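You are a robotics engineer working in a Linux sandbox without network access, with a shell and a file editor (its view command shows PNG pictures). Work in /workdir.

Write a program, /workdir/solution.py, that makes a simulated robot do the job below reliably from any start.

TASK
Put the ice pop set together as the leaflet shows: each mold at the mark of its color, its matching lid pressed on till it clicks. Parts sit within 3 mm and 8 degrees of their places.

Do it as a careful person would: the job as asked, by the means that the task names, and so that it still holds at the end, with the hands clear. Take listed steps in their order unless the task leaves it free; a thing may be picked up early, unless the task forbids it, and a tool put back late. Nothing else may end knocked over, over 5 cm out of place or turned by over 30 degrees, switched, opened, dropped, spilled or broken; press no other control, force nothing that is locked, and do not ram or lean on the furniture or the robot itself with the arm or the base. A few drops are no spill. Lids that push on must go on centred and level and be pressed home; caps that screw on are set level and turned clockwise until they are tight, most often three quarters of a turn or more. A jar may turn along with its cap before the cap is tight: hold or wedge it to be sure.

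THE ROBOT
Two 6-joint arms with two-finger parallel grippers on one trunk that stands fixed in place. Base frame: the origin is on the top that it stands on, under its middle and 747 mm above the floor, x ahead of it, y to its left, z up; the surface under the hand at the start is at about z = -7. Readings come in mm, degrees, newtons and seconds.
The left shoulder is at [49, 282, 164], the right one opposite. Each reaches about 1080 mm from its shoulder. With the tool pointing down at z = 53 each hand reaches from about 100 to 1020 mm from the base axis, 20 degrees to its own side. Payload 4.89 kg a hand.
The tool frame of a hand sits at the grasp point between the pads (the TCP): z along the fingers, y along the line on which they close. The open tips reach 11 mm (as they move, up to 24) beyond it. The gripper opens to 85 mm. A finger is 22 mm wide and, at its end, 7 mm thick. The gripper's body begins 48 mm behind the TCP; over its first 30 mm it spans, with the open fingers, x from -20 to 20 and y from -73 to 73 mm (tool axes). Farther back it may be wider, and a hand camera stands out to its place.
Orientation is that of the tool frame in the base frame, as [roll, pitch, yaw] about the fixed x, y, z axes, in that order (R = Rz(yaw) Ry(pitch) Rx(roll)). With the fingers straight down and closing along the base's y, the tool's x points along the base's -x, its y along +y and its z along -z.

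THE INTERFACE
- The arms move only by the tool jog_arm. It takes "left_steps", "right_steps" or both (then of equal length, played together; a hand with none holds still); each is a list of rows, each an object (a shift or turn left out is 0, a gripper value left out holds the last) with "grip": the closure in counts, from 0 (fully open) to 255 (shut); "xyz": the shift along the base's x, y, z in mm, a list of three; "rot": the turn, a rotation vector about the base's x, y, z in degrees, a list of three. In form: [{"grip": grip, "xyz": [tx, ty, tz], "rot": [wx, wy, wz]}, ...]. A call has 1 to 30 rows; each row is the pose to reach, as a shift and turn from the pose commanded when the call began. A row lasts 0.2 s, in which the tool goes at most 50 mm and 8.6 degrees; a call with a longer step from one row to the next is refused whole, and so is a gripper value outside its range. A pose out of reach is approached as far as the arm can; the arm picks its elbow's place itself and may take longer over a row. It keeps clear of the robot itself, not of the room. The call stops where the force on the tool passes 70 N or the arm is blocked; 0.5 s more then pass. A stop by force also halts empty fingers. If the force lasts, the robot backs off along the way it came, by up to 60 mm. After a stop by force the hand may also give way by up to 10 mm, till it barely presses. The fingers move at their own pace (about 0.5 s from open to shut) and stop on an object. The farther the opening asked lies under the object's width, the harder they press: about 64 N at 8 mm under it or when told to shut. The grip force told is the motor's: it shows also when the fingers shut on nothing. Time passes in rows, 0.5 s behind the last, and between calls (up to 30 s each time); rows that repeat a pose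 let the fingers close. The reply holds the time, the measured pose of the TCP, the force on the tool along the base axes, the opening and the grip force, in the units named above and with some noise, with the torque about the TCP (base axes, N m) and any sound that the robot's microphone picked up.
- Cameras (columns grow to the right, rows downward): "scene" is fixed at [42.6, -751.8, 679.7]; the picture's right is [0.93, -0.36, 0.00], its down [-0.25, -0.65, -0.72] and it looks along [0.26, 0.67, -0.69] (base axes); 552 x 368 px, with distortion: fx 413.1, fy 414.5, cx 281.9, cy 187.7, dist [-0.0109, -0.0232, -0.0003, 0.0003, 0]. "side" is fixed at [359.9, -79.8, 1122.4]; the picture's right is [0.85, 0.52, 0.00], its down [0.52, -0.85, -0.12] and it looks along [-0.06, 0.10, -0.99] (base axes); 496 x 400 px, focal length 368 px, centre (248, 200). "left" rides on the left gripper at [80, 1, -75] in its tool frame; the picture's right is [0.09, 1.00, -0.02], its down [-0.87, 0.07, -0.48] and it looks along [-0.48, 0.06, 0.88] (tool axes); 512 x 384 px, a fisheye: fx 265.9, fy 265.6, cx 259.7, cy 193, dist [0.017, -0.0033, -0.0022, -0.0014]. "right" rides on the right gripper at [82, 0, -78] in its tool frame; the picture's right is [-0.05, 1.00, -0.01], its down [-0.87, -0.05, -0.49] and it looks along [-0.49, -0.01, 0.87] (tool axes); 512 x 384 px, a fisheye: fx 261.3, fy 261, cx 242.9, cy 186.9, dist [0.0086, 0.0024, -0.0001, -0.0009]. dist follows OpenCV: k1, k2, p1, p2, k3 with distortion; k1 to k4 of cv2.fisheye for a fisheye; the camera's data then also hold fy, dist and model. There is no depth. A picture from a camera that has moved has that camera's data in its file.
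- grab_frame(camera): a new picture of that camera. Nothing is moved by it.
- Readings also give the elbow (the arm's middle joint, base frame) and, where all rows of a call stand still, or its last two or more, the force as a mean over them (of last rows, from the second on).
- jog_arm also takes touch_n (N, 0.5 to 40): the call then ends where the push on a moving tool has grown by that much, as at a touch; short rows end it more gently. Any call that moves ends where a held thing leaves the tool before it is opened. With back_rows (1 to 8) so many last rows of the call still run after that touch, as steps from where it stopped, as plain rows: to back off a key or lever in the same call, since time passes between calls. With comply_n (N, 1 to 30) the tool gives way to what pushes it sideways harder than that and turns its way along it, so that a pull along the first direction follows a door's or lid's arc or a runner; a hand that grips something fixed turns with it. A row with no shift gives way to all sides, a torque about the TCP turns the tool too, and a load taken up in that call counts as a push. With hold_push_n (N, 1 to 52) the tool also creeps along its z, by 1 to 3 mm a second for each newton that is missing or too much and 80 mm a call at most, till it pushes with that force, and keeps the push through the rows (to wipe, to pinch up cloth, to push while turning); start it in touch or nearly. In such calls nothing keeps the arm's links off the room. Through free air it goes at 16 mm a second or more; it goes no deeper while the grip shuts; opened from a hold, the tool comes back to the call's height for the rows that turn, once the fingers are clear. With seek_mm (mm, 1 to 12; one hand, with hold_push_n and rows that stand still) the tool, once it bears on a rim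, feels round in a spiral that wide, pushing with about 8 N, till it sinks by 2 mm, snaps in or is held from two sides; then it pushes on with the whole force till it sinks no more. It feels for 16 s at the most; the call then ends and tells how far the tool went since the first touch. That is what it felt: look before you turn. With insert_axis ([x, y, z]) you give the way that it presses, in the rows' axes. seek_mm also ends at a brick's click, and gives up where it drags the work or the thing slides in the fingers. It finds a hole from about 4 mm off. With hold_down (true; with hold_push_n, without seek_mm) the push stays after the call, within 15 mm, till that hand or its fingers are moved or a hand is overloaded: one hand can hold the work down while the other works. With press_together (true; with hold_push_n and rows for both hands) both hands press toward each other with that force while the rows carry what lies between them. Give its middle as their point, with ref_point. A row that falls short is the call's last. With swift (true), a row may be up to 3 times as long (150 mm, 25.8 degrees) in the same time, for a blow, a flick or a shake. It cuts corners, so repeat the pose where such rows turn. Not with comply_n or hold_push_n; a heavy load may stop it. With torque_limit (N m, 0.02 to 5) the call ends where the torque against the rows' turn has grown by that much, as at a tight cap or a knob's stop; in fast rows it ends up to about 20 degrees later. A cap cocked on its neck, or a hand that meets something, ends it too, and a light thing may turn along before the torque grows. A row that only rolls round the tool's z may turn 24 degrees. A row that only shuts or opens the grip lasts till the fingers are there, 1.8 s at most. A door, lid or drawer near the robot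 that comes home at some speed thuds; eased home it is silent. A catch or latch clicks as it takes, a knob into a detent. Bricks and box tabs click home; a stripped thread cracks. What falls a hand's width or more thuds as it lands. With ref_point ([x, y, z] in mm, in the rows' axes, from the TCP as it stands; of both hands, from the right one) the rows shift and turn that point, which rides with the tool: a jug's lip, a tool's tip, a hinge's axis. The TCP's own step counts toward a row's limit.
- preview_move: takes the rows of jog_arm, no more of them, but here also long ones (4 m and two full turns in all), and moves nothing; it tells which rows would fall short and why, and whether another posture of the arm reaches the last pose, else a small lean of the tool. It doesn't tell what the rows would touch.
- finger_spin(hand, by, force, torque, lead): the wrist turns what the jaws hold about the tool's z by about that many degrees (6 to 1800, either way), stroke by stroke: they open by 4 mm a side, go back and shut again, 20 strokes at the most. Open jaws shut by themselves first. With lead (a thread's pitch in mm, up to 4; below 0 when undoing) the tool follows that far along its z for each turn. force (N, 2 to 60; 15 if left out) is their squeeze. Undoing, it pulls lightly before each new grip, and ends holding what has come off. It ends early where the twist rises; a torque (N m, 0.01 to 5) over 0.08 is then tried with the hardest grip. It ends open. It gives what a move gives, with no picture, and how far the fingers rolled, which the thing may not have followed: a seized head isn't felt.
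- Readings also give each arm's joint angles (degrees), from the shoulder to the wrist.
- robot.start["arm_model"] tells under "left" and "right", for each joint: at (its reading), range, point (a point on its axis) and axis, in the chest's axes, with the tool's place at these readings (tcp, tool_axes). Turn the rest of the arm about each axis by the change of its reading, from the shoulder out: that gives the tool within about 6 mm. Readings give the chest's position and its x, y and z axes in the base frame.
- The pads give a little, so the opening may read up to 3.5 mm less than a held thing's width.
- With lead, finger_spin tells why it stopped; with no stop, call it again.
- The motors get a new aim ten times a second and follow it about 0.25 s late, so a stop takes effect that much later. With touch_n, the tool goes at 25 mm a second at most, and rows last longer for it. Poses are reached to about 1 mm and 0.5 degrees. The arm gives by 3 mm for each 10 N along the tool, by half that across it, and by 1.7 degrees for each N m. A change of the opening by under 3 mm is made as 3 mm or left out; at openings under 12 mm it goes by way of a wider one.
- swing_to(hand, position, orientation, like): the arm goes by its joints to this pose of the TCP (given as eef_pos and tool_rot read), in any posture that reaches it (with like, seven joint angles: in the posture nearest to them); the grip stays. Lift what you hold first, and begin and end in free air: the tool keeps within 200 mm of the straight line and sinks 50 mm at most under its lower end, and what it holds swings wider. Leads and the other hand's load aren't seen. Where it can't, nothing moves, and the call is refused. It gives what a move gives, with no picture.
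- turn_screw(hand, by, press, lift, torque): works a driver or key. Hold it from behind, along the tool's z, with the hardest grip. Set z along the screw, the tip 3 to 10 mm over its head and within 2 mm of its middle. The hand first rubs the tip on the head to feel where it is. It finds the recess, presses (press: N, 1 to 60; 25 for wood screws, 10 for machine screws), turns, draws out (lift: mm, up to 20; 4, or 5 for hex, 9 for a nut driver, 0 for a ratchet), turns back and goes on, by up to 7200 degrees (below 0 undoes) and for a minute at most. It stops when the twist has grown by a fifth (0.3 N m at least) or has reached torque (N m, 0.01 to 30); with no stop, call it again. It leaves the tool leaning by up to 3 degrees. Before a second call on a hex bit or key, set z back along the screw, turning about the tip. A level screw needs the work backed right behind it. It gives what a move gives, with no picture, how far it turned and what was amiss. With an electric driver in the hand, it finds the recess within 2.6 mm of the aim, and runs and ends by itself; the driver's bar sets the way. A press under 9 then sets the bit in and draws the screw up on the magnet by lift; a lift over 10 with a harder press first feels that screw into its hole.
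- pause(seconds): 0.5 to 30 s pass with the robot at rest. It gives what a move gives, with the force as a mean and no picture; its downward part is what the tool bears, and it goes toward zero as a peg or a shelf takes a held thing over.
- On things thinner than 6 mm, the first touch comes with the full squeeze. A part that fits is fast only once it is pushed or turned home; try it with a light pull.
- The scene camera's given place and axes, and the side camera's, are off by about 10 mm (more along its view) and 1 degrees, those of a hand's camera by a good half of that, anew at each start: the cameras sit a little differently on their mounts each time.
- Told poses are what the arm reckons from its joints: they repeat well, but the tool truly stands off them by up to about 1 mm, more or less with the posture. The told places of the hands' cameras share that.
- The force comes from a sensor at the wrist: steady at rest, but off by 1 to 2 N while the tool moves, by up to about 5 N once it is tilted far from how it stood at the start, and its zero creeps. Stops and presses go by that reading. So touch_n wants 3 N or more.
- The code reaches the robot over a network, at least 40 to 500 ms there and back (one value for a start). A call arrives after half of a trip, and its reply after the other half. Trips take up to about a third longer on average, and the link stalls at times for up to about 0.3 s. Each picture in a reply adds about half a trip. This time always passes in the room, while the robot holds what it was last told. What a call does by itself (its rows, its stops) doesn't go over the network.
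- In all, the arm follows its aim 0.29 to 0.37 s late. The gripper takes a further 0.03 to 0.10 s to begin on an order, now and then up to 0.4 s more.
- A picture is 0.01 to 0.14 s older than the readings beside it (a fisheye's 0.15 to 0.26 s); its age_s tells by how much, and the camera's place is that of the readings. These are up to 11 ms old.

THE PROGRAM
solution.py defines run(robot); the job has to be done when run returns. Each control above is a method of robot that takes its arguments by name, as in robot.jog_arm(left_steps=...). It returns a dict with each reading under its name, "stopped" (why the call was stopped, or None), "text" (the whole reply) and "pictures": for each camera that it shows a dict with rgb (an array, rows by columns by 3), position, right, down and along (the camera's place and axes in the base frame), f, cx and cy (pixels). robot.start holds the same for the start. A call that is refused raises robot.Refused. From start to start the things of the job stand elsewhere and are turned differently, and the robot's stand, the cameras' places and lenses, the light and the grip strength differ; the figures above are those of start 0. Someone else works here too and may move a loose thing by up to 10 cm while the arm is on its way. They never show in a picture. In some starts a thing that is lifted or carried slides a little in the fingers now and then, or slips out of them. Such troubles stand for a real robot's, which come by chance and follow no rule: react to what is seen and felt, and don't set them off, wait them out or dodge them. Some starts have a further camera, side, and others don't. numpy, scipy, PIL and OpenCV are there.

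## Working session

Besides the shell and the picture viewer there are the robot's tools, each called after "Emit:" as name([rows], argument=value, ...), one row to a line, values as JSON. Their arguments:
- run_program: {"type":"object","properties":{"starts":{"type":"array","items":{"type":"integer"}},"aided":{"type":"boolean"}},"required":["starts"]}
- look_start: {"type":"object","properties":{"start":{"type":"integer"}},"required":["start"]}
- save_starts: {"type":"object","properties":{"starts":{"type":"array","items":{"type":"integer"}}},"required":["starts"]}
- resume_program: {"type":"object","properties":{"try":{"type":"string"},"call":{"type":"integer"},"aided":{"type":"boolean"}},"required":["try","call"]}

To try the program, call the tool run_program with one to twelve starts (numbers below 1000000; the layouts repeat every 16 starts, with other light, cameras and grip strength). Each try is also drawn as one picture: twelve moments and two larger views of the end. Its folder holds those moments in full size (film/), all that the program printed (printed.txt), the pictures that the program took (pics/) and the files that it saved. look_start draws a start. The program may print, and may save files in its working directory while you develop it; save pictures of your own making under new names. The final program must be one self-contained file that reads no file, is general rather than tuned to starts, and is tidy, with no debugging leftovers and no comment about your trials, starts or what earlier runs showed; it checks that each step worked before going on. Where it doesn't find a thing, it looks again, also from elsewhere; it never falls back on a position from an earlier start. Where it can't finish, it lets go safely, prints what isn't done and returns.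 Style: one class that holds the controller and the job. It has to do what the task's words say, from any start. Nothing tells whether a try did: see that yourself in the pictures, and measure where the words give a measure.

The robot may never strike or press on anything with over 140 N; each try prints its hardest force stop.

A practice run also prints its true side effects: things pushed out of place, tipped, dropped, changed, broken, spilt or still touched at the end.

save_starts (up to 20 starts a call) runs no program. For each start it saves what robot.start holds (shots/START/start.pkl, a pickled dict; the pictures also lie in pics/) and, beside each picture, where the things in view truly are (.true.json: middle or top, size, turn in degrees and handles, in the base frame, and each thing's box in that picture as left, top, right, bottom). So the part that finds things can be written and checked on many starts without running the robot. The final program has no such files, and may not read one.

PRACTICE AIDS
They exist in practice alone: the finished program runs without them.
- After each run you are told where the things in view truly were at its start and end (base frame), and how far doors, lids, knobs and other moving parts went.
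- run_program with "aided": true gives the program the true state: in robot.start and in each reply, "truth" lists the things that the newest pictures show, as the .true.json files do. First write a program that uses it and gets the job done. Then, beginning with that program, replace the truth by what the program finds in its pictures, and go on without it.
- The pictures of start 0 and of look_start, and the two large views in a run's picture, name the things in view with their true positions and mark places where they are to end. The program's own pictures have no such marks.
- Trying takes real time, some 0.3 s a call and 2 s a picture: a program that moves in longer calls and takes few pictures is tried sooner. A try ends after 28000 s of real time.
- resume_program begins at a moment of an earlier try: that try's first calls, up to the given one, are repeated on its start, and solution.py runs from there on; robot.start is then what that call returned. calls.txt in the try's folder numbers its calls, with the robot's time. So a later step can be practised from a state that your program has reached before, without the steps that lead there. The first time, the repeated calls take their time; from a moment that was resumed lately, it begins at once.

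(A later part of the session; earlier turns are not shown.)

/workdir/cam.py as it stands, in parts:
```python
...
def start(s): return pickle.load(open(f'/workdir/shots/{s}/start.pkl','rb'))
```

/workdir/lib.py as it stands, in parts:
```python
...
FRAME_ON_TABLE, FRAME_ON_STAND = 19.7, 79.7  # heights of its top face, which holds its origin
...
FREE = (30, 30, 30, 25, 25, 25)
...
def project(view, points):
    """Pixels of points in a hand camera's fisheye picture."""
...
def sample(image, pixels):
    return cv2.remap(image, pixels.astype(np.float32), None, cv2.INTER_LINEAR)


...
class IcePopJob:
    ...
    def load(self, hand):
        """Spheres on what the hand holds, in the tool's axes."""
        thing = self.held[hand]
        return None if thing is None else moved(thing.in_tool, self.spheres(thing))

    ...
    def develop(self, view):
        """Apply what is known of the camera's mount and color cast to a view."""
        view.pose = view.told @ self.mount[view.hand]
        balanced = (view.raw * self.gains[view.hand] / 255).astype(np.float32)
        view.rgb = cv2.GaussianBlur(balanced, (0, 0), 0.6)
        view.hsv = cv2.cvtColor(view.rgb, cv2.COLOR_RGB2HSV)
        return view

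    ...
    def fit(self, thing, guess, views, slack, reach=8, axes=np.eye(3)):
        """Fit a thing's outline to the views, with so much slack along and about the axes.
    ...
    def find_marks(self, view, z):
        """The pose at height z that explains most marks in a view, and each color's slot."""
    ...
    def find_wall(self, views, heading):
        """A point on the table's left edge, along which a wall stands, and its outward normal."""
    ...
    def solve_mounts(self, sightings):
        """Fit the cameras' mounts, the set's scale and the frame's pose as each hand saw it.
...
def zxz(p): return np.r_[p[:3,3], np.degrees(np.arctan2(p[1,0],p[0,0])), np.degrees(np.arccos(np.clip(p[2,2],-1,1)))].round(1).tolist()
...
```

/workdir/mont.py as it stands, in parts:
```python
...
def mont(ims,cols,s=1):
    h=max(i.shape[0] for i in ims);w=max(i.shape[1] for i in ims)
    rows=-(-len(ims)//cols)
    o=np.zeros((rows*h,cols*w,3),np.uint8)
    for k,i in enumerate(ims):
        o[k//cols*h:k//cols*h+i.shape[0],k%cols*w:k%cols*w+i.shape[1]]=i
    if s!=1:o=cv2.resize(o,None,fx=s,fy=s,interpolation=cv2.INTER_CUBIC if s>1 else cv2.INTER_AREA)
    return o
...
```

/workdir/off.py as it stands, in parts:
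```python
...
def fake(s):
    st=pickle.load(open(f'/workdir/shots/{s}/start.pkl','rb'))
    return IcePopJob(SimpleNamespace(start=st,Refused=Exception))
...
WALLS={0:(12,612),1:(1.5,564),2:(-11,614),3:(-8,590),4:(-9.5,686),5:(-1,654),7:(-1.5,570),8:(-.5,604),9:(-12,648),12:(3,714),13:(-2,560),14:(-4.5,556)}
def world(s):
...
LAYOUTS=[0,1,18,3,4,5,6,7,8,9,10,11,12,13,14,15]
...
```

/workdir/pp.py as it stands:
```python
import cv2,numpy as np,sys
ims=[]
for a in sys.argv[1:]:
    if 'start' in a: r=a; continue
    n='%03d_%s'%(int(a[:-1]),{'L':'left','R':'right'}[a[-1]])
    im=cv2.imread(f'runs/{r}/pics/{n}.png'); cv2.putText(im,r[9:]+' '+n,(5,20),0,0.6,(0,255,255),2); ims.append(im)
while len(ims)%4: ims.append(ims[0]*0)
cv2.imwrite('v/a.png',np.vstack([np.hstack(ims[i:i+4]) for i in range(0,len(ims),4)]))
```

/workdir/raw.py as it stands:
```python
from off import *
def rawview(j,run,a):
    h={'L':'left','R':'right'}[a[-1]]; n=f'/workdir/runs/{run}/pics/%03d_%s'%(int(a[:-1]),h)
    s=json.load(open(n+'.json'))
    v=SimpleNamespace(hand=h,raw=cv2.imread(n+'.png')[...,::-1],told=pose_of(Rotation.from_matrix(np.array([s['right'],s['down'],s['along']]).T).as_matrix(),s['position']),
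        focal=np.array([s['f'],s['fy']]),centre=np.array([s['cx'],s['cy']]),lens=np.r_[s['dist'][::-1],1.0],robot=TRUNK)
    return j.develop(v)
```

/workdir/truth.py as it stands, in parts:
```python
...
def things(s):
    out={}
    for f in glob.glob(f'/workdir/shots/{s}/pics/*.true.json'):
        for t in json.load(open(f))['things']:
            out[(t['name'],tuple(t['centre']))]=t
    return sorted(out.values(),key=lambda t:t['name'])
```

```bash
cd /workdir && cat lib.py; ls runs/034_start4812; ls runs/034_start4812/pics | grep png | tr '\n' ' '; echo; sed -n 100,175p runs/034_start4812/calls.txt | cut -c1-150
```

```text
"""Put the ice pop set together: the frame on the stand, then the molds, then the lids.

Things are found by fitting their outlines to pictures of the hand cameras, which are first
calibrated on the frame's marks. A lying part is picked up by one hand and passed to the other,
which takes it by its upper end and sets it in from above.

Poses are 4 x 4 matrices, lengths are in mm and angles in degrees.
"""
from functools import lru_cache, partial
from itertools import chain, combinations, islice, product
from types import SimpleNamespace

import cv2
import numpy as np
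from numpy.linalg import inv as inverse
from scipy.optimize import least_squares
from scipy.spatial import ConvexHull
from scipy.spatial.distance import cdist
from scipy.spatial.transform import Rotation

X, Y, Z = np.eye(3)


# ---------------------------------------------------------------- geometry

def shift(offset):
    pose = np.eye(4)
    pose[:3, 3] = offset
    return pose


def turn(vector):
    pose = np.eye(4)
    pose[:3, :3] = cv2.Rodrigues(np.radians(np.asarray(vector, float)))[0]
    return pose


def pose_of(axes, position):
    pose = shift(position)
    pose[:3, :3] = axes
    return pose


def apply(pose, points):
    return np.asarray(points) @ pose[:3, :3].T + pose[:3, 3]


def length(vectors):
    return np.linalg.norm(vectors, axis=-1)


def unit(vectors):
    return vectors / (length(vectors)[..., None] + 1e-12)


def difference(start, end):
    """The shift and the rotation vector, in base axes, from one pose to another."""
    rotation = Rotation.from_matrix(end[:3, :3] @ start[:3, :3].T)
    return end[:3, 3] - start[:3, 3], rotation.as_rotvec(degrees=True)


def straight(start, end, step=40.0, swing=7.0):
    """Poses on the straight way from start (left out) to end."""
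    offset, vector = difference(start, end)
    count = int(max(length(offset) / step, length(vector) / swing)) + 1
    return [pose_of((turn(vector * part) @ start)[:3, :3], start[:3, 3] + offset * part)
            for part in np.arange(1, count + 1) / count]


def ring(width, depth, radius, z, at=(0, 0)):
    """Corner points of a level rounded rectangle."""
    angles = np.radians(np.add.outer([0, 90, 180, 270], np.linspace(0, 90, 5))).ravel()
    x = np.repeat([1, -1, -1, 1], 5) * (width / 2 - radius) + radius * np.cos(angles)
    y = np.repeat([1, 1, -1, -1], 5) * (depth / 2 - radius) + radius * np.sin(angles)
    return np.c_[x + at[0], y + at[1], np.full(20, float(z))]


def prism(width, depth, radius, bottom, top, at=(0, 0)):
    return np.r_[ring(width, depth, radius, bottom, at), ring(width, depth, radius, top, at)]


def rod(start, end, radius):
    """Spheres (x, y, z, radius) that fill a rod."""
    start, end = np.asarray(start, float), np.asarray(end, float)
    count = int(length(end - start) / radius) + 2
    spheres = np.full((count, 4), float(radius))
    spheres[:, :3] = start + np.outer(np.arange(count) / (count - 1), end - start)
    return spheres


def moved(pose, spheres):
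    return np.c_[apply(pose, spheres[:, :3]), spheres[:, 3]]


def grown(spheres, margin):
    return spheres + [0, 0, 0, margin]


def sphere_gap(some, others):
    return (cdist(some[:, :3], others[:, :3]) - some[:, 3:] - others[:, 3]).min()


def in_boxes(boxes, points):
    """The points in the axes of each box."""
    return (points - boxes.centre[:, None]) @ boxes.axes


def box_gap(spheres, boxes):
    outside = np.maximum(np.abs(in_boxes(boxes, spheres[:, :3])) - boxes.half[:, None], 0)
    return (length(outside) - spheres[:, 3]).min(initial=np.inf)


def screened(boxes, eye, points):
    """Which points lie behind a box."""
    start = in_boxes(boxes, eye[None])
    course = in_boxes(boxes, points) - start + 1e-9
    cuts = (np.multiply.outer([-1, 1], boxes.half[:, None]) - start) / course
    enter, leave = cuts.min(0).max(-1), cuts.max(0).min(-1)
    return ((enter < leave) & (enter < 0.985) & (leave > 0)).any(0)


# ---------------------------------------------------------------- the set, at its nominal size

STEPS = [("mold", ("purple", "blue", "green")), ("mold", ("yellow", "orange", "red")),
         ("lid", ("purple", "blue", "green")), ("lid", ("yellow", "orange", "red"))]
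COLORS = STEPS[0][1] + STEPS[1][1]

# The range of hue, and the saturation from which a pixel begins to count as the color.
PAINT = {"red": (-32, 11, 0.19), "orange": (12, 37, 0.19), "yellow": (39, 72, 0.19),
         "green": (85, 150, 0.11), "teal": (155, 200, 0.17), "blue": (204, 246, 0.17),
         "purple": (250, 312, 0.12), "wood": (24, 50, 0.19)}

SLOTS = np.array([[x, y, 0.0] for y in (-1, 1) for x in (-1, 0, 1)])
MARKS, HOLES = SLOTS * [70, 61, 0], SLOTS * [70, 32, 0]
POSTS = list(product((-109, 109), (-59, 59)))
FRAME_ON_TABLE, FRAME_ON_STAND = 19.7, 79.7  # heights of its top face, which holds its origin
FLANGE, RIM = 69.0, 86.0                     # heights on a mold
PLUG, PLATE = 49.0, 55.0                     # heights of their undersides on a lid
BLOCK_HEIGHT = 58.0
LEAFLET_SLOPE = 55.0
DRAWINGS = np.array([[-150.0, 92, 160], [50, 29, 45]])  # of the leaflet's first and last step

# Every shape is a list of convex pieces.
SHAPES = {
    "mold": [np.r_[ring(36, 18, 4, 0), prism(48, 28.4, 9, FLANGE, RIM)],
             prism(56, 36, 12.5, FLANGE, 71.3)],
    "lid": [prism(12, 3.5, 1, 0, PLUG), prism(41, 22, 6.5, PLUG, PLATE),
            prism(54, 34, 11, PLATE, 57.5), prism(24, 11, 4.5, 57.5, 96.5)],
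    "frame": [prism(242, 142, 15, -7, -0.3)] + [prism(6, 50, 2, 0, 20, (x, 0)) for x in (-117, 117)]
             + [prism(18, 18, 9, -FRAME_ON_TABLE, -7, at) for at in POSTS],
    "stand": [prism(252, 152, 20, 0, 14.5)] + [prism(15.7, 15.7, 7.8, 3, 59.5, at) for at in POSTS]
             + [np.r_[prism(9.4, 9.4, 4.7, 59.5, 69.5, at), ring(6.4, 6.4, 3.2, 71.5, at)]
                for at in POSTS],
    "block": [prism(156, 180, 9, 0, BLOCK_HEIGHT)],
    "leaflet": [prism(470, 355, 1, -60, 0, (0, 175))],
}
TOPS = {"mold": [prism(48, 28.4, 9, FLANGE, RIM), SHAPES["mold"][1]], "lid": SHAPES["lid"][1:]}
MOLD_FACES = ConvexHull(SHAPES["mold"][0]).equations

# The height on a thing at which the middle of its silhouette lies.
MIDDLES = {"mold": 47.0, "lid": 57.0, "frame": 0.0, "stand": 12.0, "block": 42.0}

# The height on a thing at which it bears on its seat.
BEARINGS = {"mold": FLANGE, "lid": PLATE, "frame": 0.0}

# How far it may seem to be off its seat: sideways, in height and in angle.
SEAT_TOLERANCES = {"mold": (4, 3.5, 7), "lid": (5, 6.5, 9), "frame": (7, 4, 2.2)}

# The ways in which a thing rests: its tilt and the height of its middle above the table.
RESTS = {
    "mold": [(83.5 * X, 14.6), (81.7 * Y, 24.8), (0 * X, 47.0), (180 * X, 39.0)],
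    "lid": [(106 * X, 16.5), (111 * Y, 25.4), (74.5 * X, 16.9), (0 * X, 66.0)],
    "frame": [(0 * X, FRAME_ON_TABLE)],
    "stand": [(0 * X, 12.0)],
    "block": [(0 * X, 42.0)],
}
TILTS = [0 * X, 180 * X] + [angle * axis for angle in (35, 75, 105, 145) for axis in (X, Y)]

# Where a part can be gripped across: the height on it, its widths along x and y, and a cost.
WAISTS = {"mold": [(38, (45.3, 25.8), 0), (24, (42.6, 23.7), 3), (54, (47.6, 28.0), 6)],
          "lid": [(25, (12.0, 3.5), 0), (13, (12.0, 3.5), 3), (53, (54.0, 34.0), 8),
                  (78, (24.0, 12.0), 8), (90, (24.0, 12.0), 13)]}

# From above: the height of the finger tips on a thing, its width there and the opening to spare.
TOP_GRASPS = {"mold": (73.0, 28.4, 16), "lid": (59.5, 12.0, 22), "frame": (-13.0, 34.5, 14)}

# How far a fit may stray from its first guess: along and about x, y and z.
RESTING = (30, 30, 1.5, 1.5, 1.5, 30)
LEVEL = (30, 30, 1, 0.05, 0.05, 30)
FREE = (30, 30, 30, 25, 25, 25)
GRIPPED = (4, 0.7, 4, 2, 5, 2)
SEATED = (4, 4, 4, 4, 4, 4)
UNMOVED = (3, 3, 0.2, 0.2, 0.2, 3)
CENTRED = (0.1, 2, 0.1, 0.05, 0.05, 0.05)
SIGHT = 640.0  # no outline is trusted from farther off

# How a thing may have moved between the pads, in the tool's axes.
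SLIPS = ([shift(offset) for offset in (0 * Z, 9 * Z, 9 * X, -9 * X, 19 * Z, 30 * Z)]
         + [turn(angle * X) for angle in (11, -11)]
         + [turn(sign * swing * Y) @ shift(-sign * slide * X)
            for slide, swing, sign in product((0, 13, 26), (12, 25, 40, 55, 70), (1, -1))])

# ---------------------------------------------------------------- the robot

HANDS = ("left", "right")
SIDE = {"left": 1, "right": -1}
OTHER = {"left": "right", "right": "left"}
UPPER_ARM, FOREARM, WRIST_OFFSET, WRIST_LINK, TOOL_LENGTH = 425.0, 392.0, 134.0, 100.0, 242.0
DOWN = turn(180 * Y)
APPROACH = 66.0  # length of the straight way into a grasp
HOVER = 105.0    # of that down into a seat
CRUISE = 130.0   # height above the table at which the hands travel
STROKE = 50.0    # length of a push
RELEASE = 12.0   # the fingers open by this much to let go
WIDE_OPEN = 85.3
MEETINGS = [(440, 0, 130), (400, 0, 190), (440, 100, 150), (440, -100, 150), (350, 0, 250)]
TRUNK = np.concatenate([rod((0, 0, 10), (0, 0, 36), 61), rod((-5, 0, 100), (-170, 0, 900), 28),
                        [[-80, 0, 105, 42]], *(rod((-60, y, 99), (62, y, 99), 13) for y in (-17, 0, 17))])


def tip_reach(opening):
    """How far the finger tips stand beyond the TCP."""
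    return np.sqrt(57.15 ** 2 - (opening / 2 - 5.3) ** 2) - 32.4


@lru_cache(maxsize=None)
def gripper_spheres(opening):
    tip, half = tip_reach(opening), opening / 2
    rods = [rod((x, half + 3.5, tip - 3), (x, half + 3.5, tip - 8), 3.6) for x in (-8, -3, 3, 8)]
    for x in (-1, 1):
        rods += [rod((5 * x, half + 7, tip - 12), (5 * x, half + 7, tip - 38), 7),
                 rod((10 * x, half + 8, tip - 46), (10 * x, 13, -77), 10),
                 rod((5 * x, half + 24, tip - 51), (5 * x, 55 + half / 6, -63 - half * 0.57), 11)]
    finger = np.concatenate(rods)
    return np.r_[finger, finger * [1, -1, 1, 1], rod((0, -18, -76), (0, 18, -76), 29),
                 rod((0, 0, -115), (0, 0, -150), 41), rod((-36, 0, -94), (-36, 0, -106), 25),
                 rod((45, 0, -118), (70, 0, -104), 10), [[82, 0, -97, 22]]]


# ---------------------------------------------------------------- pictures

def project(view, points):
    """Pixels of points in a hand camera's fisheye picture."""
    local = apply(inverse(view.pose), points)
    radius = np.hypot(local[..., 0], local[..., 1]) + 1e-9
    angle = np.arctan2(radius, local[..., 2])
    stretch = angle * np.polyval(view.lens, np.minimum(angle, 1.4) ** 2) / radius
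    return local[..., :2] * stretch[..., None] * view.focal + view.centre


def at_height(view, pixel, z):
    """The point at that height which a pixel shows."""
    flat = (np.asarray(pixel) - view.centre) / view.focal
    angle = length(flat)
    for _ in range(4):
        angle = length(flat) / np.polyval(view.lens, angle ** 2)
    ray = view.pose[:3, :3] @ np.r_[unit(flat) * np.sin(angle), np.cos(angle)]
    return view.pose[:3, 3] + ray * (z - view.pose[2, 3]) / min(ray[2], -0.05)


def crossings(blobs):
    """Pairs of blobs whose rays meet, each with the point at which they do."""
    for pair in combinations(blobs, 2):
        eyes = np.array([blob.view.pose[:3, 3] for blob in pair])
        rays = unit([blob.point for blob in pair] - eyes)
        depths = np.linalg.lstsq(rays.T * [1, -1], eyes[1] - eyes[0], rcond=None)[0]
        ends = eyes + rays * depths[:, None]
        if depths.min() > 80 and length(np.cross(*rays)) > 0.2 and length(ends[1] - ends[0]) < 15:
            yield pair, ends.mean(0)


def sample(image, pixels):
    return cv2.remap(image, pixels.astype(np.float32), None, cv2.INTER_LINEAR)


def likeness(hsv, color):
    """From 0 to 1, how much pixels look like the color. Near wood's hue, plastic must be richer."""
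    hue, saturation, value = np.moveaxis(hsv, -1, 0)
    low, high, pale = PAINT[color]
    off = np.abs((hue - (low + high) / 2 + 180) % 360 - 180) - (high - low) / 2
    if color != "wood":
        pale = pale + 0.25 * np.exp(-((hue - 35) / 10) ** 2)
    return (np.clip(0.5 - off / 5, 0, 1) * np.clip((saturation - pale) / 0.2, 0, 1)
            * np.clip((saturation * value - 0.03) / 0.05, 0, 1))


def tint(hsv, color):
    """How far pixels lean toward the color. This also tells on faces that gloss makes pale."""
    hue, saturation, value = np.moveaxis(hsv, -1, 0)
    return saturation * np.cos(np.radians(hue - np.mean(PAINT[color][:2]))) * np.minimum(4 * value, 1)


def outline(pieces, eye, spacing):
    """Points on the silhouette of convex pieces, with outward normals and their pieces' numbers."""
    ahead = np.concatenate(pieces).mean(0) - eye
    across = unit(np.cross(ahead, [0.3, 0.5, 0.8]))
    basis = np.array([across, np.cross(unit(ahead), across), ahead / (ahead @ ahead)]).T

    def flatten(points):
        local = (points - eye) @ basis
        return local[:, :2] / np.maximum(local[:, 2:], 0.05)

    hulls = [piece[cv2.convexHull(flatten(piece).astype(np.float32), returnPoints=False)[:, 0]]
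             for piece in pieces]
    points, tangents, numbers = [], [], []
    for number, hull in enumerate(hulls):
        edges = np.roll(hull, -1, 0) - hull
        spans = length(flatten(hull + edges) - flatten(hull)) + 1e-9
        ends = np.cumsum(spans)
        stations = np.arange(spacing / 2, ends[-1], spacing)
        k = np.searchsorted(ends, stations)
        points.append(hull[k] + edges[k] * (1 - (ends[k] - stations) / spans[k])[:, None])
        tangents.append(edges[k])
        numbers.append(np.full(len(k), number))
    points, tangents, numbers = map(np.concatenate, (points, tangents, numbers))
    flat, keep = flatten(points), np.ones(len(points), bool)
    for number, corners in enumerate(map(flatten, hulls)):
        outward = unit(np.roll(corners, -1, 0) - corners)[:, ::-1] * [1, -1]
        keep &= (numbers == number) | ((flat @ outward.T - (corners * outward).sum(1)).max(1) > 0.8)
    return points[keep], unit(np.cross(tangents, points - eye))[keep], numbers[keep]


def silhouette(view, pieces, pose):
    """The pixels that convex pieces cover."""
    mask = np.zeros(view.raw.shape[:2], np.uint8)
    for piece in pieces:
        corners = np.round(8 * project(view, apply(pose, piece))).astype(np.int32)
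        cv2.fillConvexPoly(mask, cv2.convexHull(corners), 1, shift=3)
    return mask


def glancing(eye, points):
    """Which rays meet a mold, or more so its foot, at so flat an angle that gloss hides its color."""
    slopes = unit(points - eye) @ MOLD_FACES[:, :3].T
    depths = np.where(slopes < 0, (MOLD_FACES @ np.r_[eye, 1]) / (np.abs(slopes) + 1e-9), -np.inf)
    met = depths.argmax(1)
    return slopes[np.arange(len(points)), met] > np.where(MOLD_FACES[met, 2] < -0.9, -0.55, -0.24)


class IcePopJob:
    """Controller and job. A step that goes wrong raises RuntimeError and is tried again."""

    def __init__(self, robot):
        self.robot = robot
        self.reading = robot.start
        self.rng = np.random.default_rng(0)
        model = robot.start["arm_model"]
        self.shoulder = {hand: np.add(robot.start["chest position"], model[hand]["point"][0])
< truncated lines 349-1426 >
...bstacles())
        if room < 2 or length(difference(pose, thing.pose)[1]) > 30:
            raise RuntimeError(f"the {thing.name} has slid in the {giver} hand")
        self.arrive(taker, [tool @ shift(-40 * Z)], step=20)
        self.take(taker, thing, grasp, tool)
        self.let_go(giver, -APPROACH * self.tool(giver)[:3, 2])
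        self.measure_held(taker, [self.picture(giver), self.picture(taker)])

    def lay_down(self, hand):
        """Put what a hand holds on the freest spot of the table."""
        self.park(OTHER[hand])
        for tool in islice(self.layings(hand), 8):
            poses = self.route(hand, shift(50 * Z) @ tool)
            if poses:
                self.arrive(hand, poses)
                self.follow(hand, [shift(-7 * Z) @ tool], step=5, touch_n=4)
                self.let_go(hand, -APPROACH * self.tool(hand)[:3, 2])
                return
        raise RuntimeError(f"there is no room to lay the {self.held[hand].name} down")

    def side_view(self, hand, seat):
        """The other camera's view of what a hand holds over a seat."""
        thing, helper = self.held[hand], OTHER[hand]
        ahead = seat[:3, 1] * -np.sign(seat[:3, 1] @ [0.8, SIDE[helper], 0])
        heading = np.degrees(np.arctan2(ahead[1], ahead[0]))
        if thing.troubles:
            heading += self.rng.uniform(-55, 55)
        lowered = self.body(hand, self.solve(hand, seat @ inverse(thing.in_tool)))
        views = self.look(helper, apply(thing.pose, self.middle(thing)), 290, heading, 40, [lowered])
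        if not views:
            raise RuntimeError(f"the {helper} camera gets no view of the {thing.name}")
        return views[0]

    def sight_seat(self, hand, seat):
        """Measure a held thing and its seat with both cameras, whose views the marks tie together."""
        thing, base = self.held[hand], self.base(self.held[hand])
        views = [self.side_view(hand, seat), self.picture(hand)]
        if thing is self.frame:
            self.measure_held(hand, views[1:])
        fits = [self.fit(self.frame, self.frame.pose, [view], RESTING) for view in views]
        if min(fit.score for fit in fits) > 0.7:
            hole = apply(inverse(self.frame.pose), seat[:3, 3]) * [1, 1, 0]
            views[0].pose = shift(apply(fits[1].pose, hole) - apply(fits[0].pose, hole)) @ views[0].pose
        fit = self.fit(base, base.pose, views, UNMOVED)
        if fit.score < 0.6 or length(fit.pose[:3, 3] - base.pose[:3, 3]) > 8:
            self.locate(base)
            raise RuntimeError(f"the {base.name} wasn't where it had been")
        if thing is not self.frame:
            seat = fit.pose @ inverse(base.pose) @ seat
            self.relocate(base, fit.pose)
            self.measure_held(hand, views)
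        return seat

    def set_in(self, hand, seat):
        """Lower a thing into its seat till it is felt there."""
        thing = self.held[hand]
        hover = shift((35 if thing is self.frame else HOVER) * Z)
        self.park(OTHER[hand])
        self.travel(hand, hover @ seat @ inverse(thing.in_tool))
        goal = self.sight_seat(hand, seat) @ inverse(thing.in_tool)
        self.trim(hand, hover @ goal)
        felt = self.follow(hand, [shift(16 * Z) @ goal], step=6, touch_n=5)
        if not felt:
            self.trim(hand, shift(16 * Z) @ goal)
            felt = self.follow(hand, [shift(-8 * Z) @ goal], step=2, touch_n=5)
        if 4.5 < self.tool(hand)[2, 3] - goal[2, 3] < 15 and not thing.clicked:
            self.jog(hand, [{}] * 4, hold_push_n=12, seek_mm=4, insert_axis=[0, 0, -1])
        if not thing.clicked and (not felt or self.tool(hand)[2, 3] - goal[2, 3] > 5.5):
            self.follow(hand, [hover @ goal], step=15)
            if thing is self.frame:
                self.locate(self.stand)
            raise RuntimeError(f"the {thing.name} hasn't gone in")
        self.finish(hand)

    def press(self, hand):
        """Press a lid on, harder and harder till it clicks, and ease off again."""
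        lid = self.held[hand]
        for force in (15, 28, 40, 52):
            if not lid.clicked:
                self.jog(hand, [{}] * 10, hold_push_n=force, insert_axis=[0, 0, -1])
        if not lid.clicked:
            self.jog(hand, [{"xyz": [0, 0, -2.5]}] * 4)
        for _ in range(4):
            force = np.array(self.reading[f"{hand}_wrist_force"])
            if force[2] > 5:
                self.jog(hand, [{"xyz": (force * [0.1, 0.1, 0.25]).tolist()}] * 2)

    def try_pull(self, hand):
        """Lift a lid that was silent. It is fast if its mold comes along, and is then put back."""
        lid, mold, down = self.held[hand], self.twin(self.held[hand]), self.tool(hand)
        self.arrive(hand, [shift(25 * Z) @ down], step=5)
        views = [self.side_view(hand, shift(-25 * Z) @ lid.pose)]
        stayed, came = (self.fit(mold, shift(up * Z) @ mold.pose, views, SEATED, 5) for up in (0, 25))
        if stayed.score > came.score:
            raise RuntimeError(f"the {lid.name} hasn't clicked")
        lid.clicked = True
        self.follow(hand, [down], step=3, touch_n=5)

    def finish(self, hand):
        """Press a lid on, let go of what is in its seat, and check it by its click or by eye."""
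        thing = self.held[hand]
        if thing.kind == "lid" and self.tool(hand)[2, 2] < -0.985:
            self.press(hand)
            if not thing.clicked:
                self.try_pull(hand)
        self.let_go(hand, 80 * Z)
        if thing.clicked:
            self.note_seated(thing)
        elif thing.kind != "lid":
            views = [self.picture(each) for each in HANDS]
            fit = self.fit(thing, thing.pose, views, SEATED)
            if fit.score > 0.5:
                thing.pose = fit.pose
                self.check_seated(thing, views)
        self.park(OTHER[hand])

    def check_seated(self, thing, views):
        """Note a thing as seated if the views also show what bears it in the right place."""
        if self.at_seat(thing, leeway=3):
            base = self.base(thing)
            guess = self.beneath(thing.pose) if thing is self.frame else base.pose
            fit = self.fit(base, guess, views, UNMOVED, 5)
            if fit.score > 0.75:
                self.relocate(base, fit.pose)
            elif thing is self.frame:
                return
            else:
                self.locate(base)
            if self.at_seat(thing):
                self.note_seated(thing)

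    def beneath(self, pose):
        """The stand's pose if the frame sits on it at this pose."""
        yaw = np.degrees(np.arctan2(pose[1, 0], pose[0, 0]))
        return shift(pose[:3, 3] - FRAME_ON_STAND * self.scale * Z) @ turn(yaw * Z)

    def at_seat(self, thing, leeway=1):
        """Whether a thing's pose is that of its seat. A lid may still stand proud."""
        if thing is not self.frame and not self.frame.seated:
            return False
        bearing = shift(BEARINGS[thing.kind] * self.scale * Z)
        off = inverse(self.seat(thing) @ bearing) @ thing.pose @ bearing
        aside, above, angle = np.multiply(SEAT_TOLERANCES[thing.kind], leeway)
        return (length(off[:2, 3]) < aside and abs(off[2, 3]) < above
                and min(abs(off[0, 0]), off[2, 2]) > np.cos(np.radians(angle)))

    def note_seated(self, thing):
        if thing is self.frame:
            self.stand.pose = self.beneath(thing.pose)
        thing.pose = self.seat(thing)
        thing.seated = self.stand.seated = True
    # ------------------------------------------------------------ the job

    def fetch(self, thing):
        """Find a thing and pick it up, unless it turns out to be home already."""
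        if thing.clicked:
            self.note_seated(thing)
            return
        views = self.locate(thing)
        if thing is self.frame and (self.stand.pose is None or thing.pose[2, 3] < self.table + 30):
            self.locate(self.stand)
        elif thing.kind != "lid" and not thing.fallen:
            self.check_seated(thing, views)
        if not thing.seated:
            self.pick(thing)

    def bring_home(self, thing):
        """Take one step after another, each from the state at hand, till a thing is seated."""
        failures = 0
        for _ in range(16):
            hand = next((hand for hand in HANDS if self.held[hand] is not None), None)
            try:
                self.back_off()
                if hand is None:
                    self.fetch(thing)
                elif self.held[hand] is thing and failures < 3 and (
                        step := self.next_step(hand, thing, self.grasp_of(hand))):
                    step()
                else:
                    self.lay_down(hand)
                    thing.troubles = min(thing.troubles + 1, 5)
                failures = 0
            except RuntimeError as trouble:
                print(f"{thing.name}: {trouble}")
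                failures += 1
                thing.troubles = min(thing.troubles + 1, 5)
            if thing.seated or failures > 5:
                return

    @staticmethod
    def insist(step):
        for _ in range(2):
            try:
                return step()
            except RuntimeError as trouble:
                print(f"Looking again: {trouble}")
        return step()

    def assemble(self):
        self.insist(self.calibrate)
        self.insist(self.survey)
        for group in [[self.frame]] + [[self.parts[kind, color] for color in colors]
                                       for kind, colors in STEPS]:
            for thing in group * 2:
                if not thing.seated:
                    self.bring_home(thing)
            if not all(thing.seated for thing in group):
                raise RuntimeError("a step of the leaflet can't be finished")

    def run(self):
        try:
            self.assemble()
        except RuntimeError as trouble:
            print(f"Giving up: {trouble}")
        for hand in HANDS * 2:
            try:
                if self.held[hand] is not None:
                    self.lay_down(hand)
                self.park(hand)
            except RuntimeError as trouble:
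                print(f"While withdrawing: {trouble}")
        left = [thing.name for thing in (self.frame, *self.parts.values()) if not thing.seated]
        print("Not in place: " + ", ".join(left) if left else "The set is put together.")


import pickle, time, traceback
np.set_printoptions(suppress=True, precision=2, linewidth=200)
def zxz(p): return np.r_[p[:3,3], np.degrees(np.arctan2(p[1,0],p[0,0])), np.degrees(np.arccos(np.clip(p[2,2],-1,1)))].round(1).tolist()
class Spy:
    def __init__(s, robot): s.r=robot; s.start=robot.start; s.Refused=robot.Refused; s.log=[('start',{},robot.start)]; s.truth=robot.start.get('truth')
    def __getattr__(s, name):
        def call(**kw):
            try: r=getattr(s.r,name)(**kw)
            except s.Refused as e: s.log.append((name,kw,str(e))); raise
            s.log.append(name); s.truth=r.get('truth') or s.truth
            return r
        return call
    def save(s): pickle.dump(s.log,open('log.pkl','wb'))
KINDS={'drying block':('block',29),'ice pop mold':('mold',43),'stick lid':('lid',48.3),'ice pop stand':('stand',35.75),'mold frame':('frame',0.15),'ice pop set leaflet':('leaflet',0)}
def true_poses(truth):
    sc=[t['size'][0]/{'ice pop stand':252,'mold frame':242}[t['name']] for t in truth if t['name'] in('ice pop stand','mold frame')]
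    if sc: true_poses.scale=np.mean(sc)
    return [(KINDS[t['name']][0], shift(t['centre'])@turn(t['yaw']*Z)@turn(t['tilt']*X)@shift(-KINDS[t['name']][1]*true_poses.scale*Z)) for t in truth if t['name'] in KINDS]
def draw(j,v,items,sc=1):
    im=cv2.resize(np.ascontiguousarray(v.raw[...,::-1]),None,fx=sc,fy=sc,interpolation=cv2.INTER_CUBIC)
    for pieces,pose,col in items:
        pts=apply(pose,outline(pieces,apply(inverse(pose),v.pose[:3,3]),2.5)[0])
        for p in project(v,pts):
            cv2.circle(im,tuple(((p+.5)*sc-.5).round().astype(int).tolist()),0,col,-1)
    return im
def draw_world(j,v,sc=1): return draw(j,v,[(j.pieces(t),t.pose,(255,0,255)) for t in j.things if t.pose is not None],sc)
calls.txt
film
film.png
pics
printed.txt
solution.py
000_left.png 000_right.png 000_scene.png 000_side.png 006_left.png 011_left.png 016_left.png 020_left.png 025_left.png 030_left.png 035_left.png 040_left.png 045_left.png 050_left.png 056_right.png 061_right.png 066_right.png 071_right.png 076_right.png 081_right.png 086_right.png 091_right.png 096_right.png 101_right.png 105_right.png 110_right.png 115_right.png 119_right.png 125_left.png 130_left.png 134_left.png 139_left.png 144_left.png 149_left.png 153_left.png 158_left.png 171_right.png 173_left.png 186_left.png 188_right.png 194_left.png 198_left.png 214_left.png 218_left.png 223_left.png 227_left.png 232_left.png 236_left.png 240_left.png 245_left.png 249_left.png 253_left.png 258_left.png 262_left.png 274_left.png 276_right.png 287_left.png 289_right.png 295_left.png 297_right.png 310_left.png 312_right.png 319_left.png 323_left.png 327_left.png 339_left.png 343_left.png 348_left.png 352_left.png 356_left.png 360_left.png 365_left.png 369_left.png 381_left.png 383_right.png 393_left.png 395_right.png 402_left.png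 404_right.png 416_left.png 418_right.png 425_left.png 429_left.png 433_left.png 437_left.png 442_left.png 446_left.png 450_left.png 454_left.png 
100 140.7 s jog_arm
101 141.7 s jog_arm
102 142.7 s pause
103 142.8 s grab_frame
104 147.3 s jog_arm
105 148.3 s jog_arm
106 149.4 s pause
107 149.4 s grab_frame
108 151.4 s jog_arm
109 152.4 s jog_arm
110 153.4 s pause
111 153.5 s grab_frame
112 161.9 s jog_arm
113 162.8 s jog_arm
114 163.9 s pause
115 163.9 s grab_frame
116 169.0 s jog_arm
117 169.9 s jog_arm
118 171.0 s pause
119 171.1 s grab_frame
120 179.3 s jog_arm
121 180.3 s jog_arm
122 181.3 s pause
123 181.4 s grab_frame
124 186.4 s jog_arm
125 187.4 s jog_arm
126 188.4 s pause
127 188.5 s grab_frame
128 192.3 s jog_arm
129 196.9 s jog_arm
130 198.0 s pause
131 198.0 s grab_frame
132 201.9 s jog_arm
133 203.0 s jog_arm
134 204.2 s jog_arm
135 205.3 s jog_arm
136 207.2 s jog_arm
137 209.1 s jog_arm
138 213.7 s jog_arm
139 217.9 s jog_arm
140 218.9 s jog_arm
141 219.9 s pause
142 220.0 s grab_frame
143 221.1 s pause
144 221.2 s grab_frame
145 222.5 s jog_arm
146 223.6 s jog_arm
147 224.8 s jog_arm
148 226.6 s jog_arm
149 227.7 s jog_arm
150 228.9 s jog_arm
151 230.0 s jog_arm
152 232.8 s jog_arm
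153 233.9 s jog_arm
154 235.9 s jog_arm
155 236.9 s pause
156 237.0 s grab_frame
157 238.1 s pause
158 238.2 s grab_frame
159 242.5 s jog_arm
160 247.1 s jog_arm
161 248.3 s jog_arm
162 249.3 s pause
163 249.4 s grab_frame
164 252.2 s jog_arm
165 253.1 s jog_arm
166 254.2 s pause
167 254.2 s grab_frame
168 261.6 s jog_arm
169 263.3 s jog_arm
170 272.0 s jog_arm
171 274.7 s jog_arm
172 278.5 s jog_arm
173 282.0 s jog_arm
174 283.9 s jog_arm
175 291.9 s jog_arm
```

```bash
cd /workdir && python3 pp.py 034_start4812 125L 130L 134L 194L 198L 214L 218L 223L
```

```text
(no output)
```

View /workdir/v/a.png

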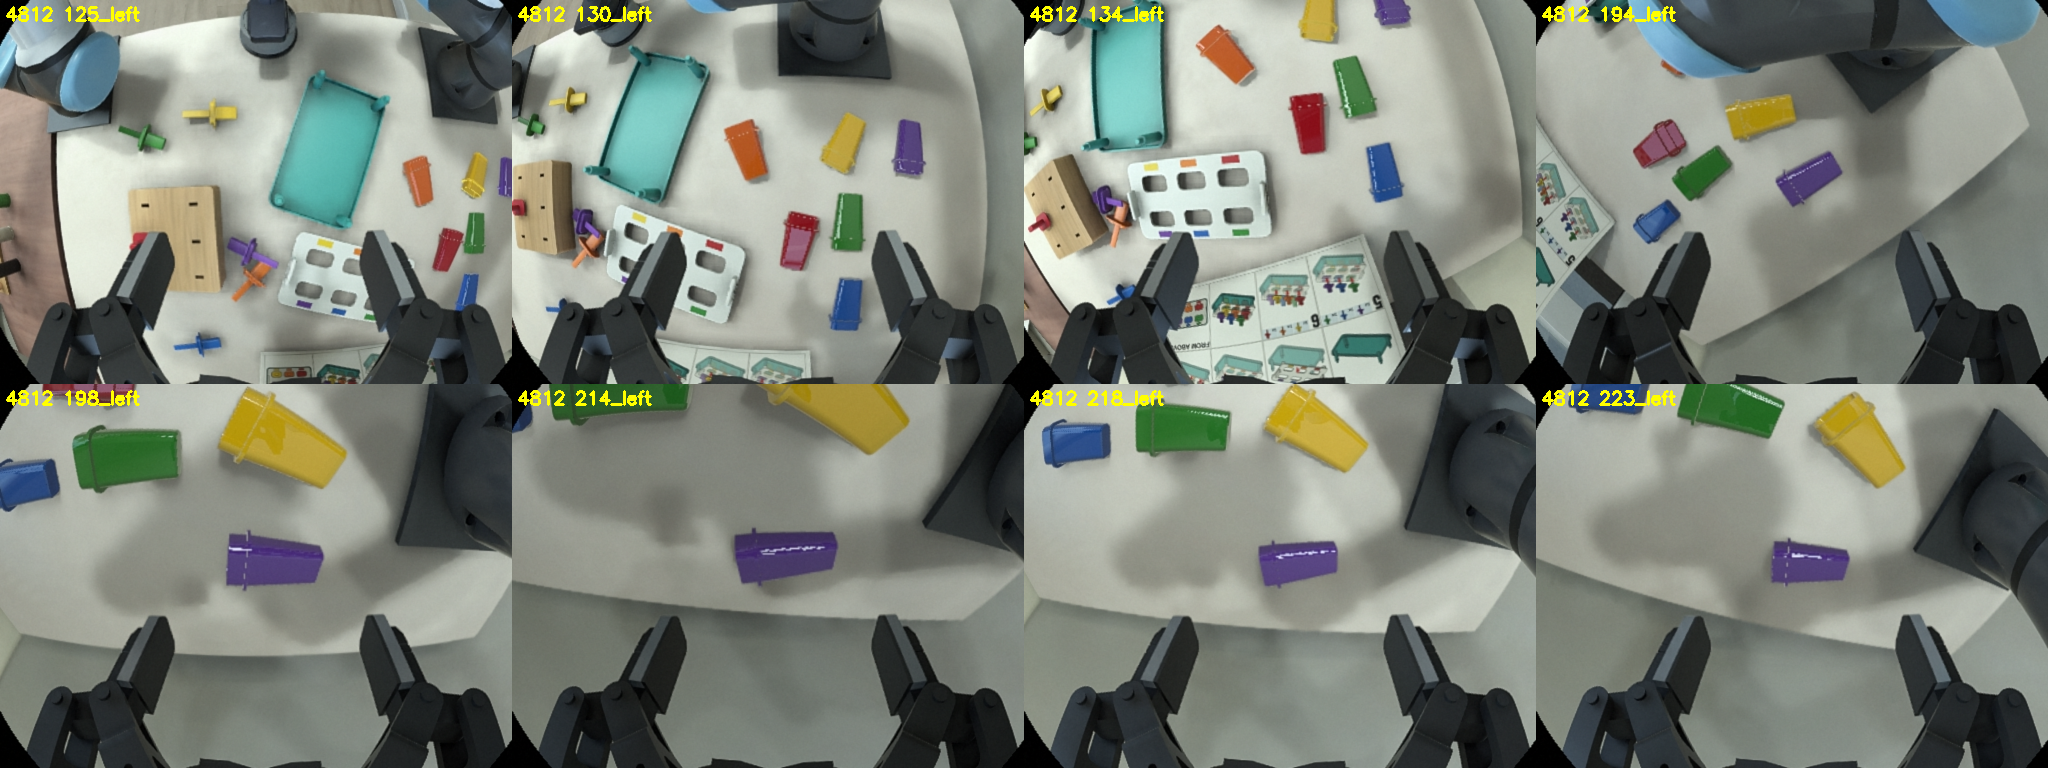

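```bash
cd /workdir && cat > a.py <<'E'
from raw import *
j=world(12)
print(j.table, j.scale, j.bounds)
vs=[rawview(j,'034_start4812',a) for a in ('125L','130L','134L')]
for t in (-15,-10,-5,0,5):
    j.table=t
    print(t,j.find_wall(vs,3))
j=world(12)
for t in j.things: print(t.name, zxz(t.pose))
E
python3 a.py
```

```text
-8.315611471861473 0.987849271940181 {'left': (array([330, 714,   0]), array([-0.05,  1.  ,  0.  ])), 'far': (array([840.  , 173.  ,  -8.32]), array([1., 0., 0.])), 'right': (array([  -0., -740.,   -0.]), array([-0., -1., -0.])), 'near': (array([-420.,   -0.,   -0.]), array([-1., -0., -0.]))}
-15 (array([330., 564.,   0.]), array([0.01, 1.  , 0.  ]))
-10 (array([330., 562.,   0.]), array([-0.01,  1.  ,  0.  ]))
-5 (array([330., 560.,   0.]), array([0.01, 1.  , 0.  ]))
0 (array([330., 554.,   0.]), array([0.01, 1.  , 0.  ]))
5 (array([330., 548.,   0.]), array([-0.03,  1.  ,  0.  ]))
white frame [469.0, 139.0, 10.9, -107.0, 0.0]
teal stand [231.0, 102.0, -8.3, -20.0, 0.0]
wood block [379.0, -167.0, -8.6, -88.0, 0.0]
white leaflet [620.0, 173.0, -8.3, -90.0, 55.0]
purple mold [238.2, 539.9, 1.6, 82.0, 84.0]
blue mold [491.0, 437.4, 1.6, 84.0, 84.0]
green mold [354.9, 432.7, 1.6, 85.0, 84.0]
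yellow mold [236.7, 444.8, 1.6, 62.0, 84.0]
orange mold [326.9, 289.8, 1.6, -71.0, 84.0]
red mold [467.2, 341.5, 1.6, -103.0, 84.0]
purple lid [451.1, -14.8, 23.2, -52.0, 106.0]
blue lid [612.0, -195.7, 23.2, -175.0, 106.0]
green lid [179.6, -278.8, 23.2, 159.0, 106.0]
yellow lid [163.6, -149.8, 23.2, -178.0, 106.0]
orange lid [551.7, -109.1, 23.2, -138.0, 106.0]
red lid [380.0, -210.0, 0.3, 92.0, 0.0]
```

Emit:
save_starts(starts=[4812])

```text
shots/4812: start.pkl, pics/000_scene.true.json, pics/000_right.true.json, pics/000_left.true.json, pics/000_side.true.json
```

```bash
cd /workdir && ls runs | wc -l && cat > mk_wall.py <<'E'
from raw import *
import os
out=[]
for r in sorted(os.listdir('runs')):
    if not os.path.isdir(f'runs/{r}/pics'): continue
    fs=sorted(glob.glob(f'runs/{r}/pics/*.png'),key=lambda f:int(os.path.basename(f).split('_')[0]))
    fs=[os.path.basename(f)[:-4] for f in fs if not os.path.basename(f).startswith('000')]
    hs=''.join(f.split('_')[1][0].upper() for f in fs)
    m=re.match(r'L{7,}R{10,}(LLL)',hs)
    if not m: print(r,hs[:40]); continue
    k=m.start(1)
    out.append((r,[f.split('_')[0]+'L' for f in fs[k:k+3]],[f.split('_')[0]+f.split('_')[1][0].upper() for f in fs[:k]]))
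print(len(out))
pickle.dump(out,open('/tmp/wall_idx.pkl','wb'))
import collections
print(collections.Counter(int(r.split('start')[1])%16 for r,_,_ in out))
print(len({r.split('start')[1] for r,_,_ in out}))
E
python3 mk_wall.py; nproc
```

```text
133
002_start0 LLLLLLLLLLLLLLLLLLRRRRRRR
004_start6 LLLLLLLLLLLLLRRRRRRRRRRRRRLRLRLRLRL
005_start22 LLLLLLLLLLLLLLLLLLRRRRRRRRRRRRRRRLRLRLR
006_start14 LLLLLLLLLRRRRRRR
006_start7 LLLLLLLLLRRRRRRR
007_start13 LLLLLLLLL
007_start14 LLLLLLLLL
007_start7 LLLLLLLLL
007_start9 L
009_start3 LLLLLLLLLRRRRRRRRRRR
018_start39 SLR
024_start68 R
029_start2002 LLLLLLLLLLLLLLLLLLLLL
033_start3211 S
119
Counter({13: 13, 0: 8, 12: 8, 2: 8, 3: 8, 14: 8, 6: 8, 11: 8, 1: 7, 4: 7, 5: 7, 9: 7, 7: 7, 10: 6, 8: 5, 15: 4})
94
2
```

```bash
cd /workdir && cat > mk_wall2.py <<'E'
from raw import *
idx=pickle.load(open('/tmp/wall_idx.pkl','rb'))
seen=set(); out=[]
for r,sw,cal in idx[::-1]:
    s=int(r.split('start')[1])
    if s in seen: continue
    j=fake(0); hand='left'
    vs=[rawview(j,r,a) for a in cal if a[-1]=='L']
    try:
        for view in vs:
            smooth = cv2.blur(view.raw, (5, 5)).reshape(-1, 3)
            white = smooth[smooth.min(1) >= np.percentile(smooth.min(1), 99)].mean(0)
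            j.gains[hand] = white.mean() / white
            pose, slots = j.find_marks(j.develop(view), j.table + FRAME_ON_TABLE)
            if len(slots)==6: j.slots=slots; j.frame.pose=pose; break
        sightings=[]
        for view in vs[-8:]:
            j.develop(view)
            pose, _ = j.find_marks(view, j.frame.pose[2, 3])
            if pose is not None:
                result = j.fit(j.frame, pose, [view], FREE, 12)
                if result.score > 0.7 and result.seen > 0.7: sightings.append((view,result.pose))
        (sol,),sc,worst=j.solve_mounts({hand:sightings})
    except Exception as e:
        print(r,'fail',repr(e)); continue
    j.mount[hand]=sol[0]; table=sol[1][2,3]-FRAME_ON_TABLE*sc
    if worst>1.2: print(r,'bad',worst); continue
    seen.add(s)
    out.append(dict(run=r,s=s,table=table,mount=sol[0],gains=j.gains[hand],sw=sw))
pickle.dump(out,open('/tmp/wall_set.pkl','wb')); print(len(out))
E
time python3 mk_wall2.py
cat > wall_test.py <<'E'
from raw import *
S=pickle.load(open('/tmp/wall_set.pkl','rb'))
HEAD={}
for l in LAYOUTS:
    lf=[t for t in truth.things(l) if 'leaflet' in t['name']][0]; HEAD[l%16]=lf['yaw']+90
def cases():
    for d in sorted(S,key=lambda d:(d['s']%16,d['s'])):
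        j=fake(0); j.table=d['table']; j.mount['left']=d['mount']; j.gains['left']=d['gains']
        yield d,j,[rawview(j,d['run'],a) for a in d['sw']],HEAD[d['s']%16]
if __name__=='__main__':
    last=None
    for d,j,vs,h in cases():
        p,n=j.find_wall(vs,h)
        if d['s']%16!=last: last=d['s']%16; print('\n',last,h,WALLS.get(last),end=': ')
        print('%d:%d/%.1f'%(d['s'],p[1],np.degrees(np.arctan2(-n[0],n[1]))),end='  ')
E
time python3 wall_test.py
```

```text
94

 0 12.0 (12, 612): 0:600/11.0  32:618/11.5  64:610/13.0  2000:600/12.5  4800:612/12.0  
 1 -1.0 (1.5, 564): 1:562/1.0  49:566/1.5  81:566/1.5  2001:568/1.5  3201:562/1.5  
 2 -7.0 (-11, 614): 18:614/-10.0  34:618/-8.5  66:600/-8.5  1634:612/-9.0  2002:610/-10.0  3202:608/-9.5  4802:610/-8.5  
 3 -11.0 (-8, 590): 3:594/-8.0  35:600/-8.0  51:594/-8.5  2003:600/-8.0  3203:602/-8.5  
 4 -10.0 (-9.5, 686): 4:686/-9.0  20:680/-8.0  68:688/-10.5  2004:686/-9.5  4804:686/-10.0  
 5 -2.0 (-1, 654): 5:652/-2.0  53:652/-0.5  69:640/-1.5  2005:654/-1.5  3205:652/-0.5  
 6 0.0 None: 6:610/-0.5  22:600/-1.0  38:602/0.5  54:600/0.5  2006:600/0.5  4806:608/-0.5  
 7 -2.0 (-1.5, 570): 7:578/-2.5  39:566/-2.0  71:574/-2.0  2007:564/-2.0  3207:556/-2.0  
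 8 -2.0 (-0.5, 604): 8:604/-1.0  24:602/-0.5  72:602/-0.0  2008:600/-1.0  4808:606/-0.5  
 9 -13.0 (-12, 648): 9:648/-12.0  41:648/-12.0  73:652/-13.0  2009:648/-11.5  3209:642/-12.0  
 10 -6.0 None: 26:544/-4.0  42:548/-5.5  58:548/-4.5  74:536/-5.0  2010:554/-4.5  4810:546/-5.5  
 11 -9.0 None: 27:618/-6.5  43:618/-6.5  75:620/-7.0  2011:618/-7.5  3211:610/-6.5  4811:610/-7.0  4827:622/-7.5  
 12 0.0 (3, 714): 12:716/3.0  28:716/2.5  44:704/2.5  76:714/2.5  2012:712/1.5  3212:714/2.0  4812:574/-1.0  
 13 -4.0 (-2, 560): 13:560/-1.5  45:560/-1.0  77:558/-1.0  1645:560/-0.5  1661:560/-1.0  1693:558/-1.0  1725:560/-0.5  2013:560/-0.5  3213:560/-1.0  4813:562/-1.0  
 14 -5.0 (-4.5, 556): 14:556/-4.5  30:554/-5.0  46:560/-5.5  62:544/-5.0  78:554/-5.5  2014:556/-5.5  4814:560/-5.5  
 15 0.0 None: 31:636/2.5  47:634/2.5  2015:634/1.5  3215:634/2.5  
real	1m22.143s
user	1m18.815s
sys	0m2.159s

real	0m12.212s
user	0m11.197s
sys	0m0.289s
```

```bash
cd /workdir && cat > a.py <<'E'
from wall_test import *
want=[4812,3212,2000,4800,4810,74,3207,66]
ims=[]
for d,j,vs,h in cases():
    if d['s'] not in want: continue
    row=[]
    for v in vs:
        g=np.stack(np.meshgrid(np.arange(0,700,2.),np.arange(480,800,2.),[j.table],indexing='ij'),-1)[:,:,0]
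        im=(np.clip(sample(v.rgb,project(v,g)),0,1)*255).astype(np.uint8)[...,::-1].copy()
        row.append(im)
    im=np.hstack(row); cv2.putText(im,str(d['s']),(3,14),0,.5,(0,255,255)); ims.append(im)
cv2.imwrite('v/a.png',mont(ims,4))
E
python3 a.py
```

```text
(no output)
```

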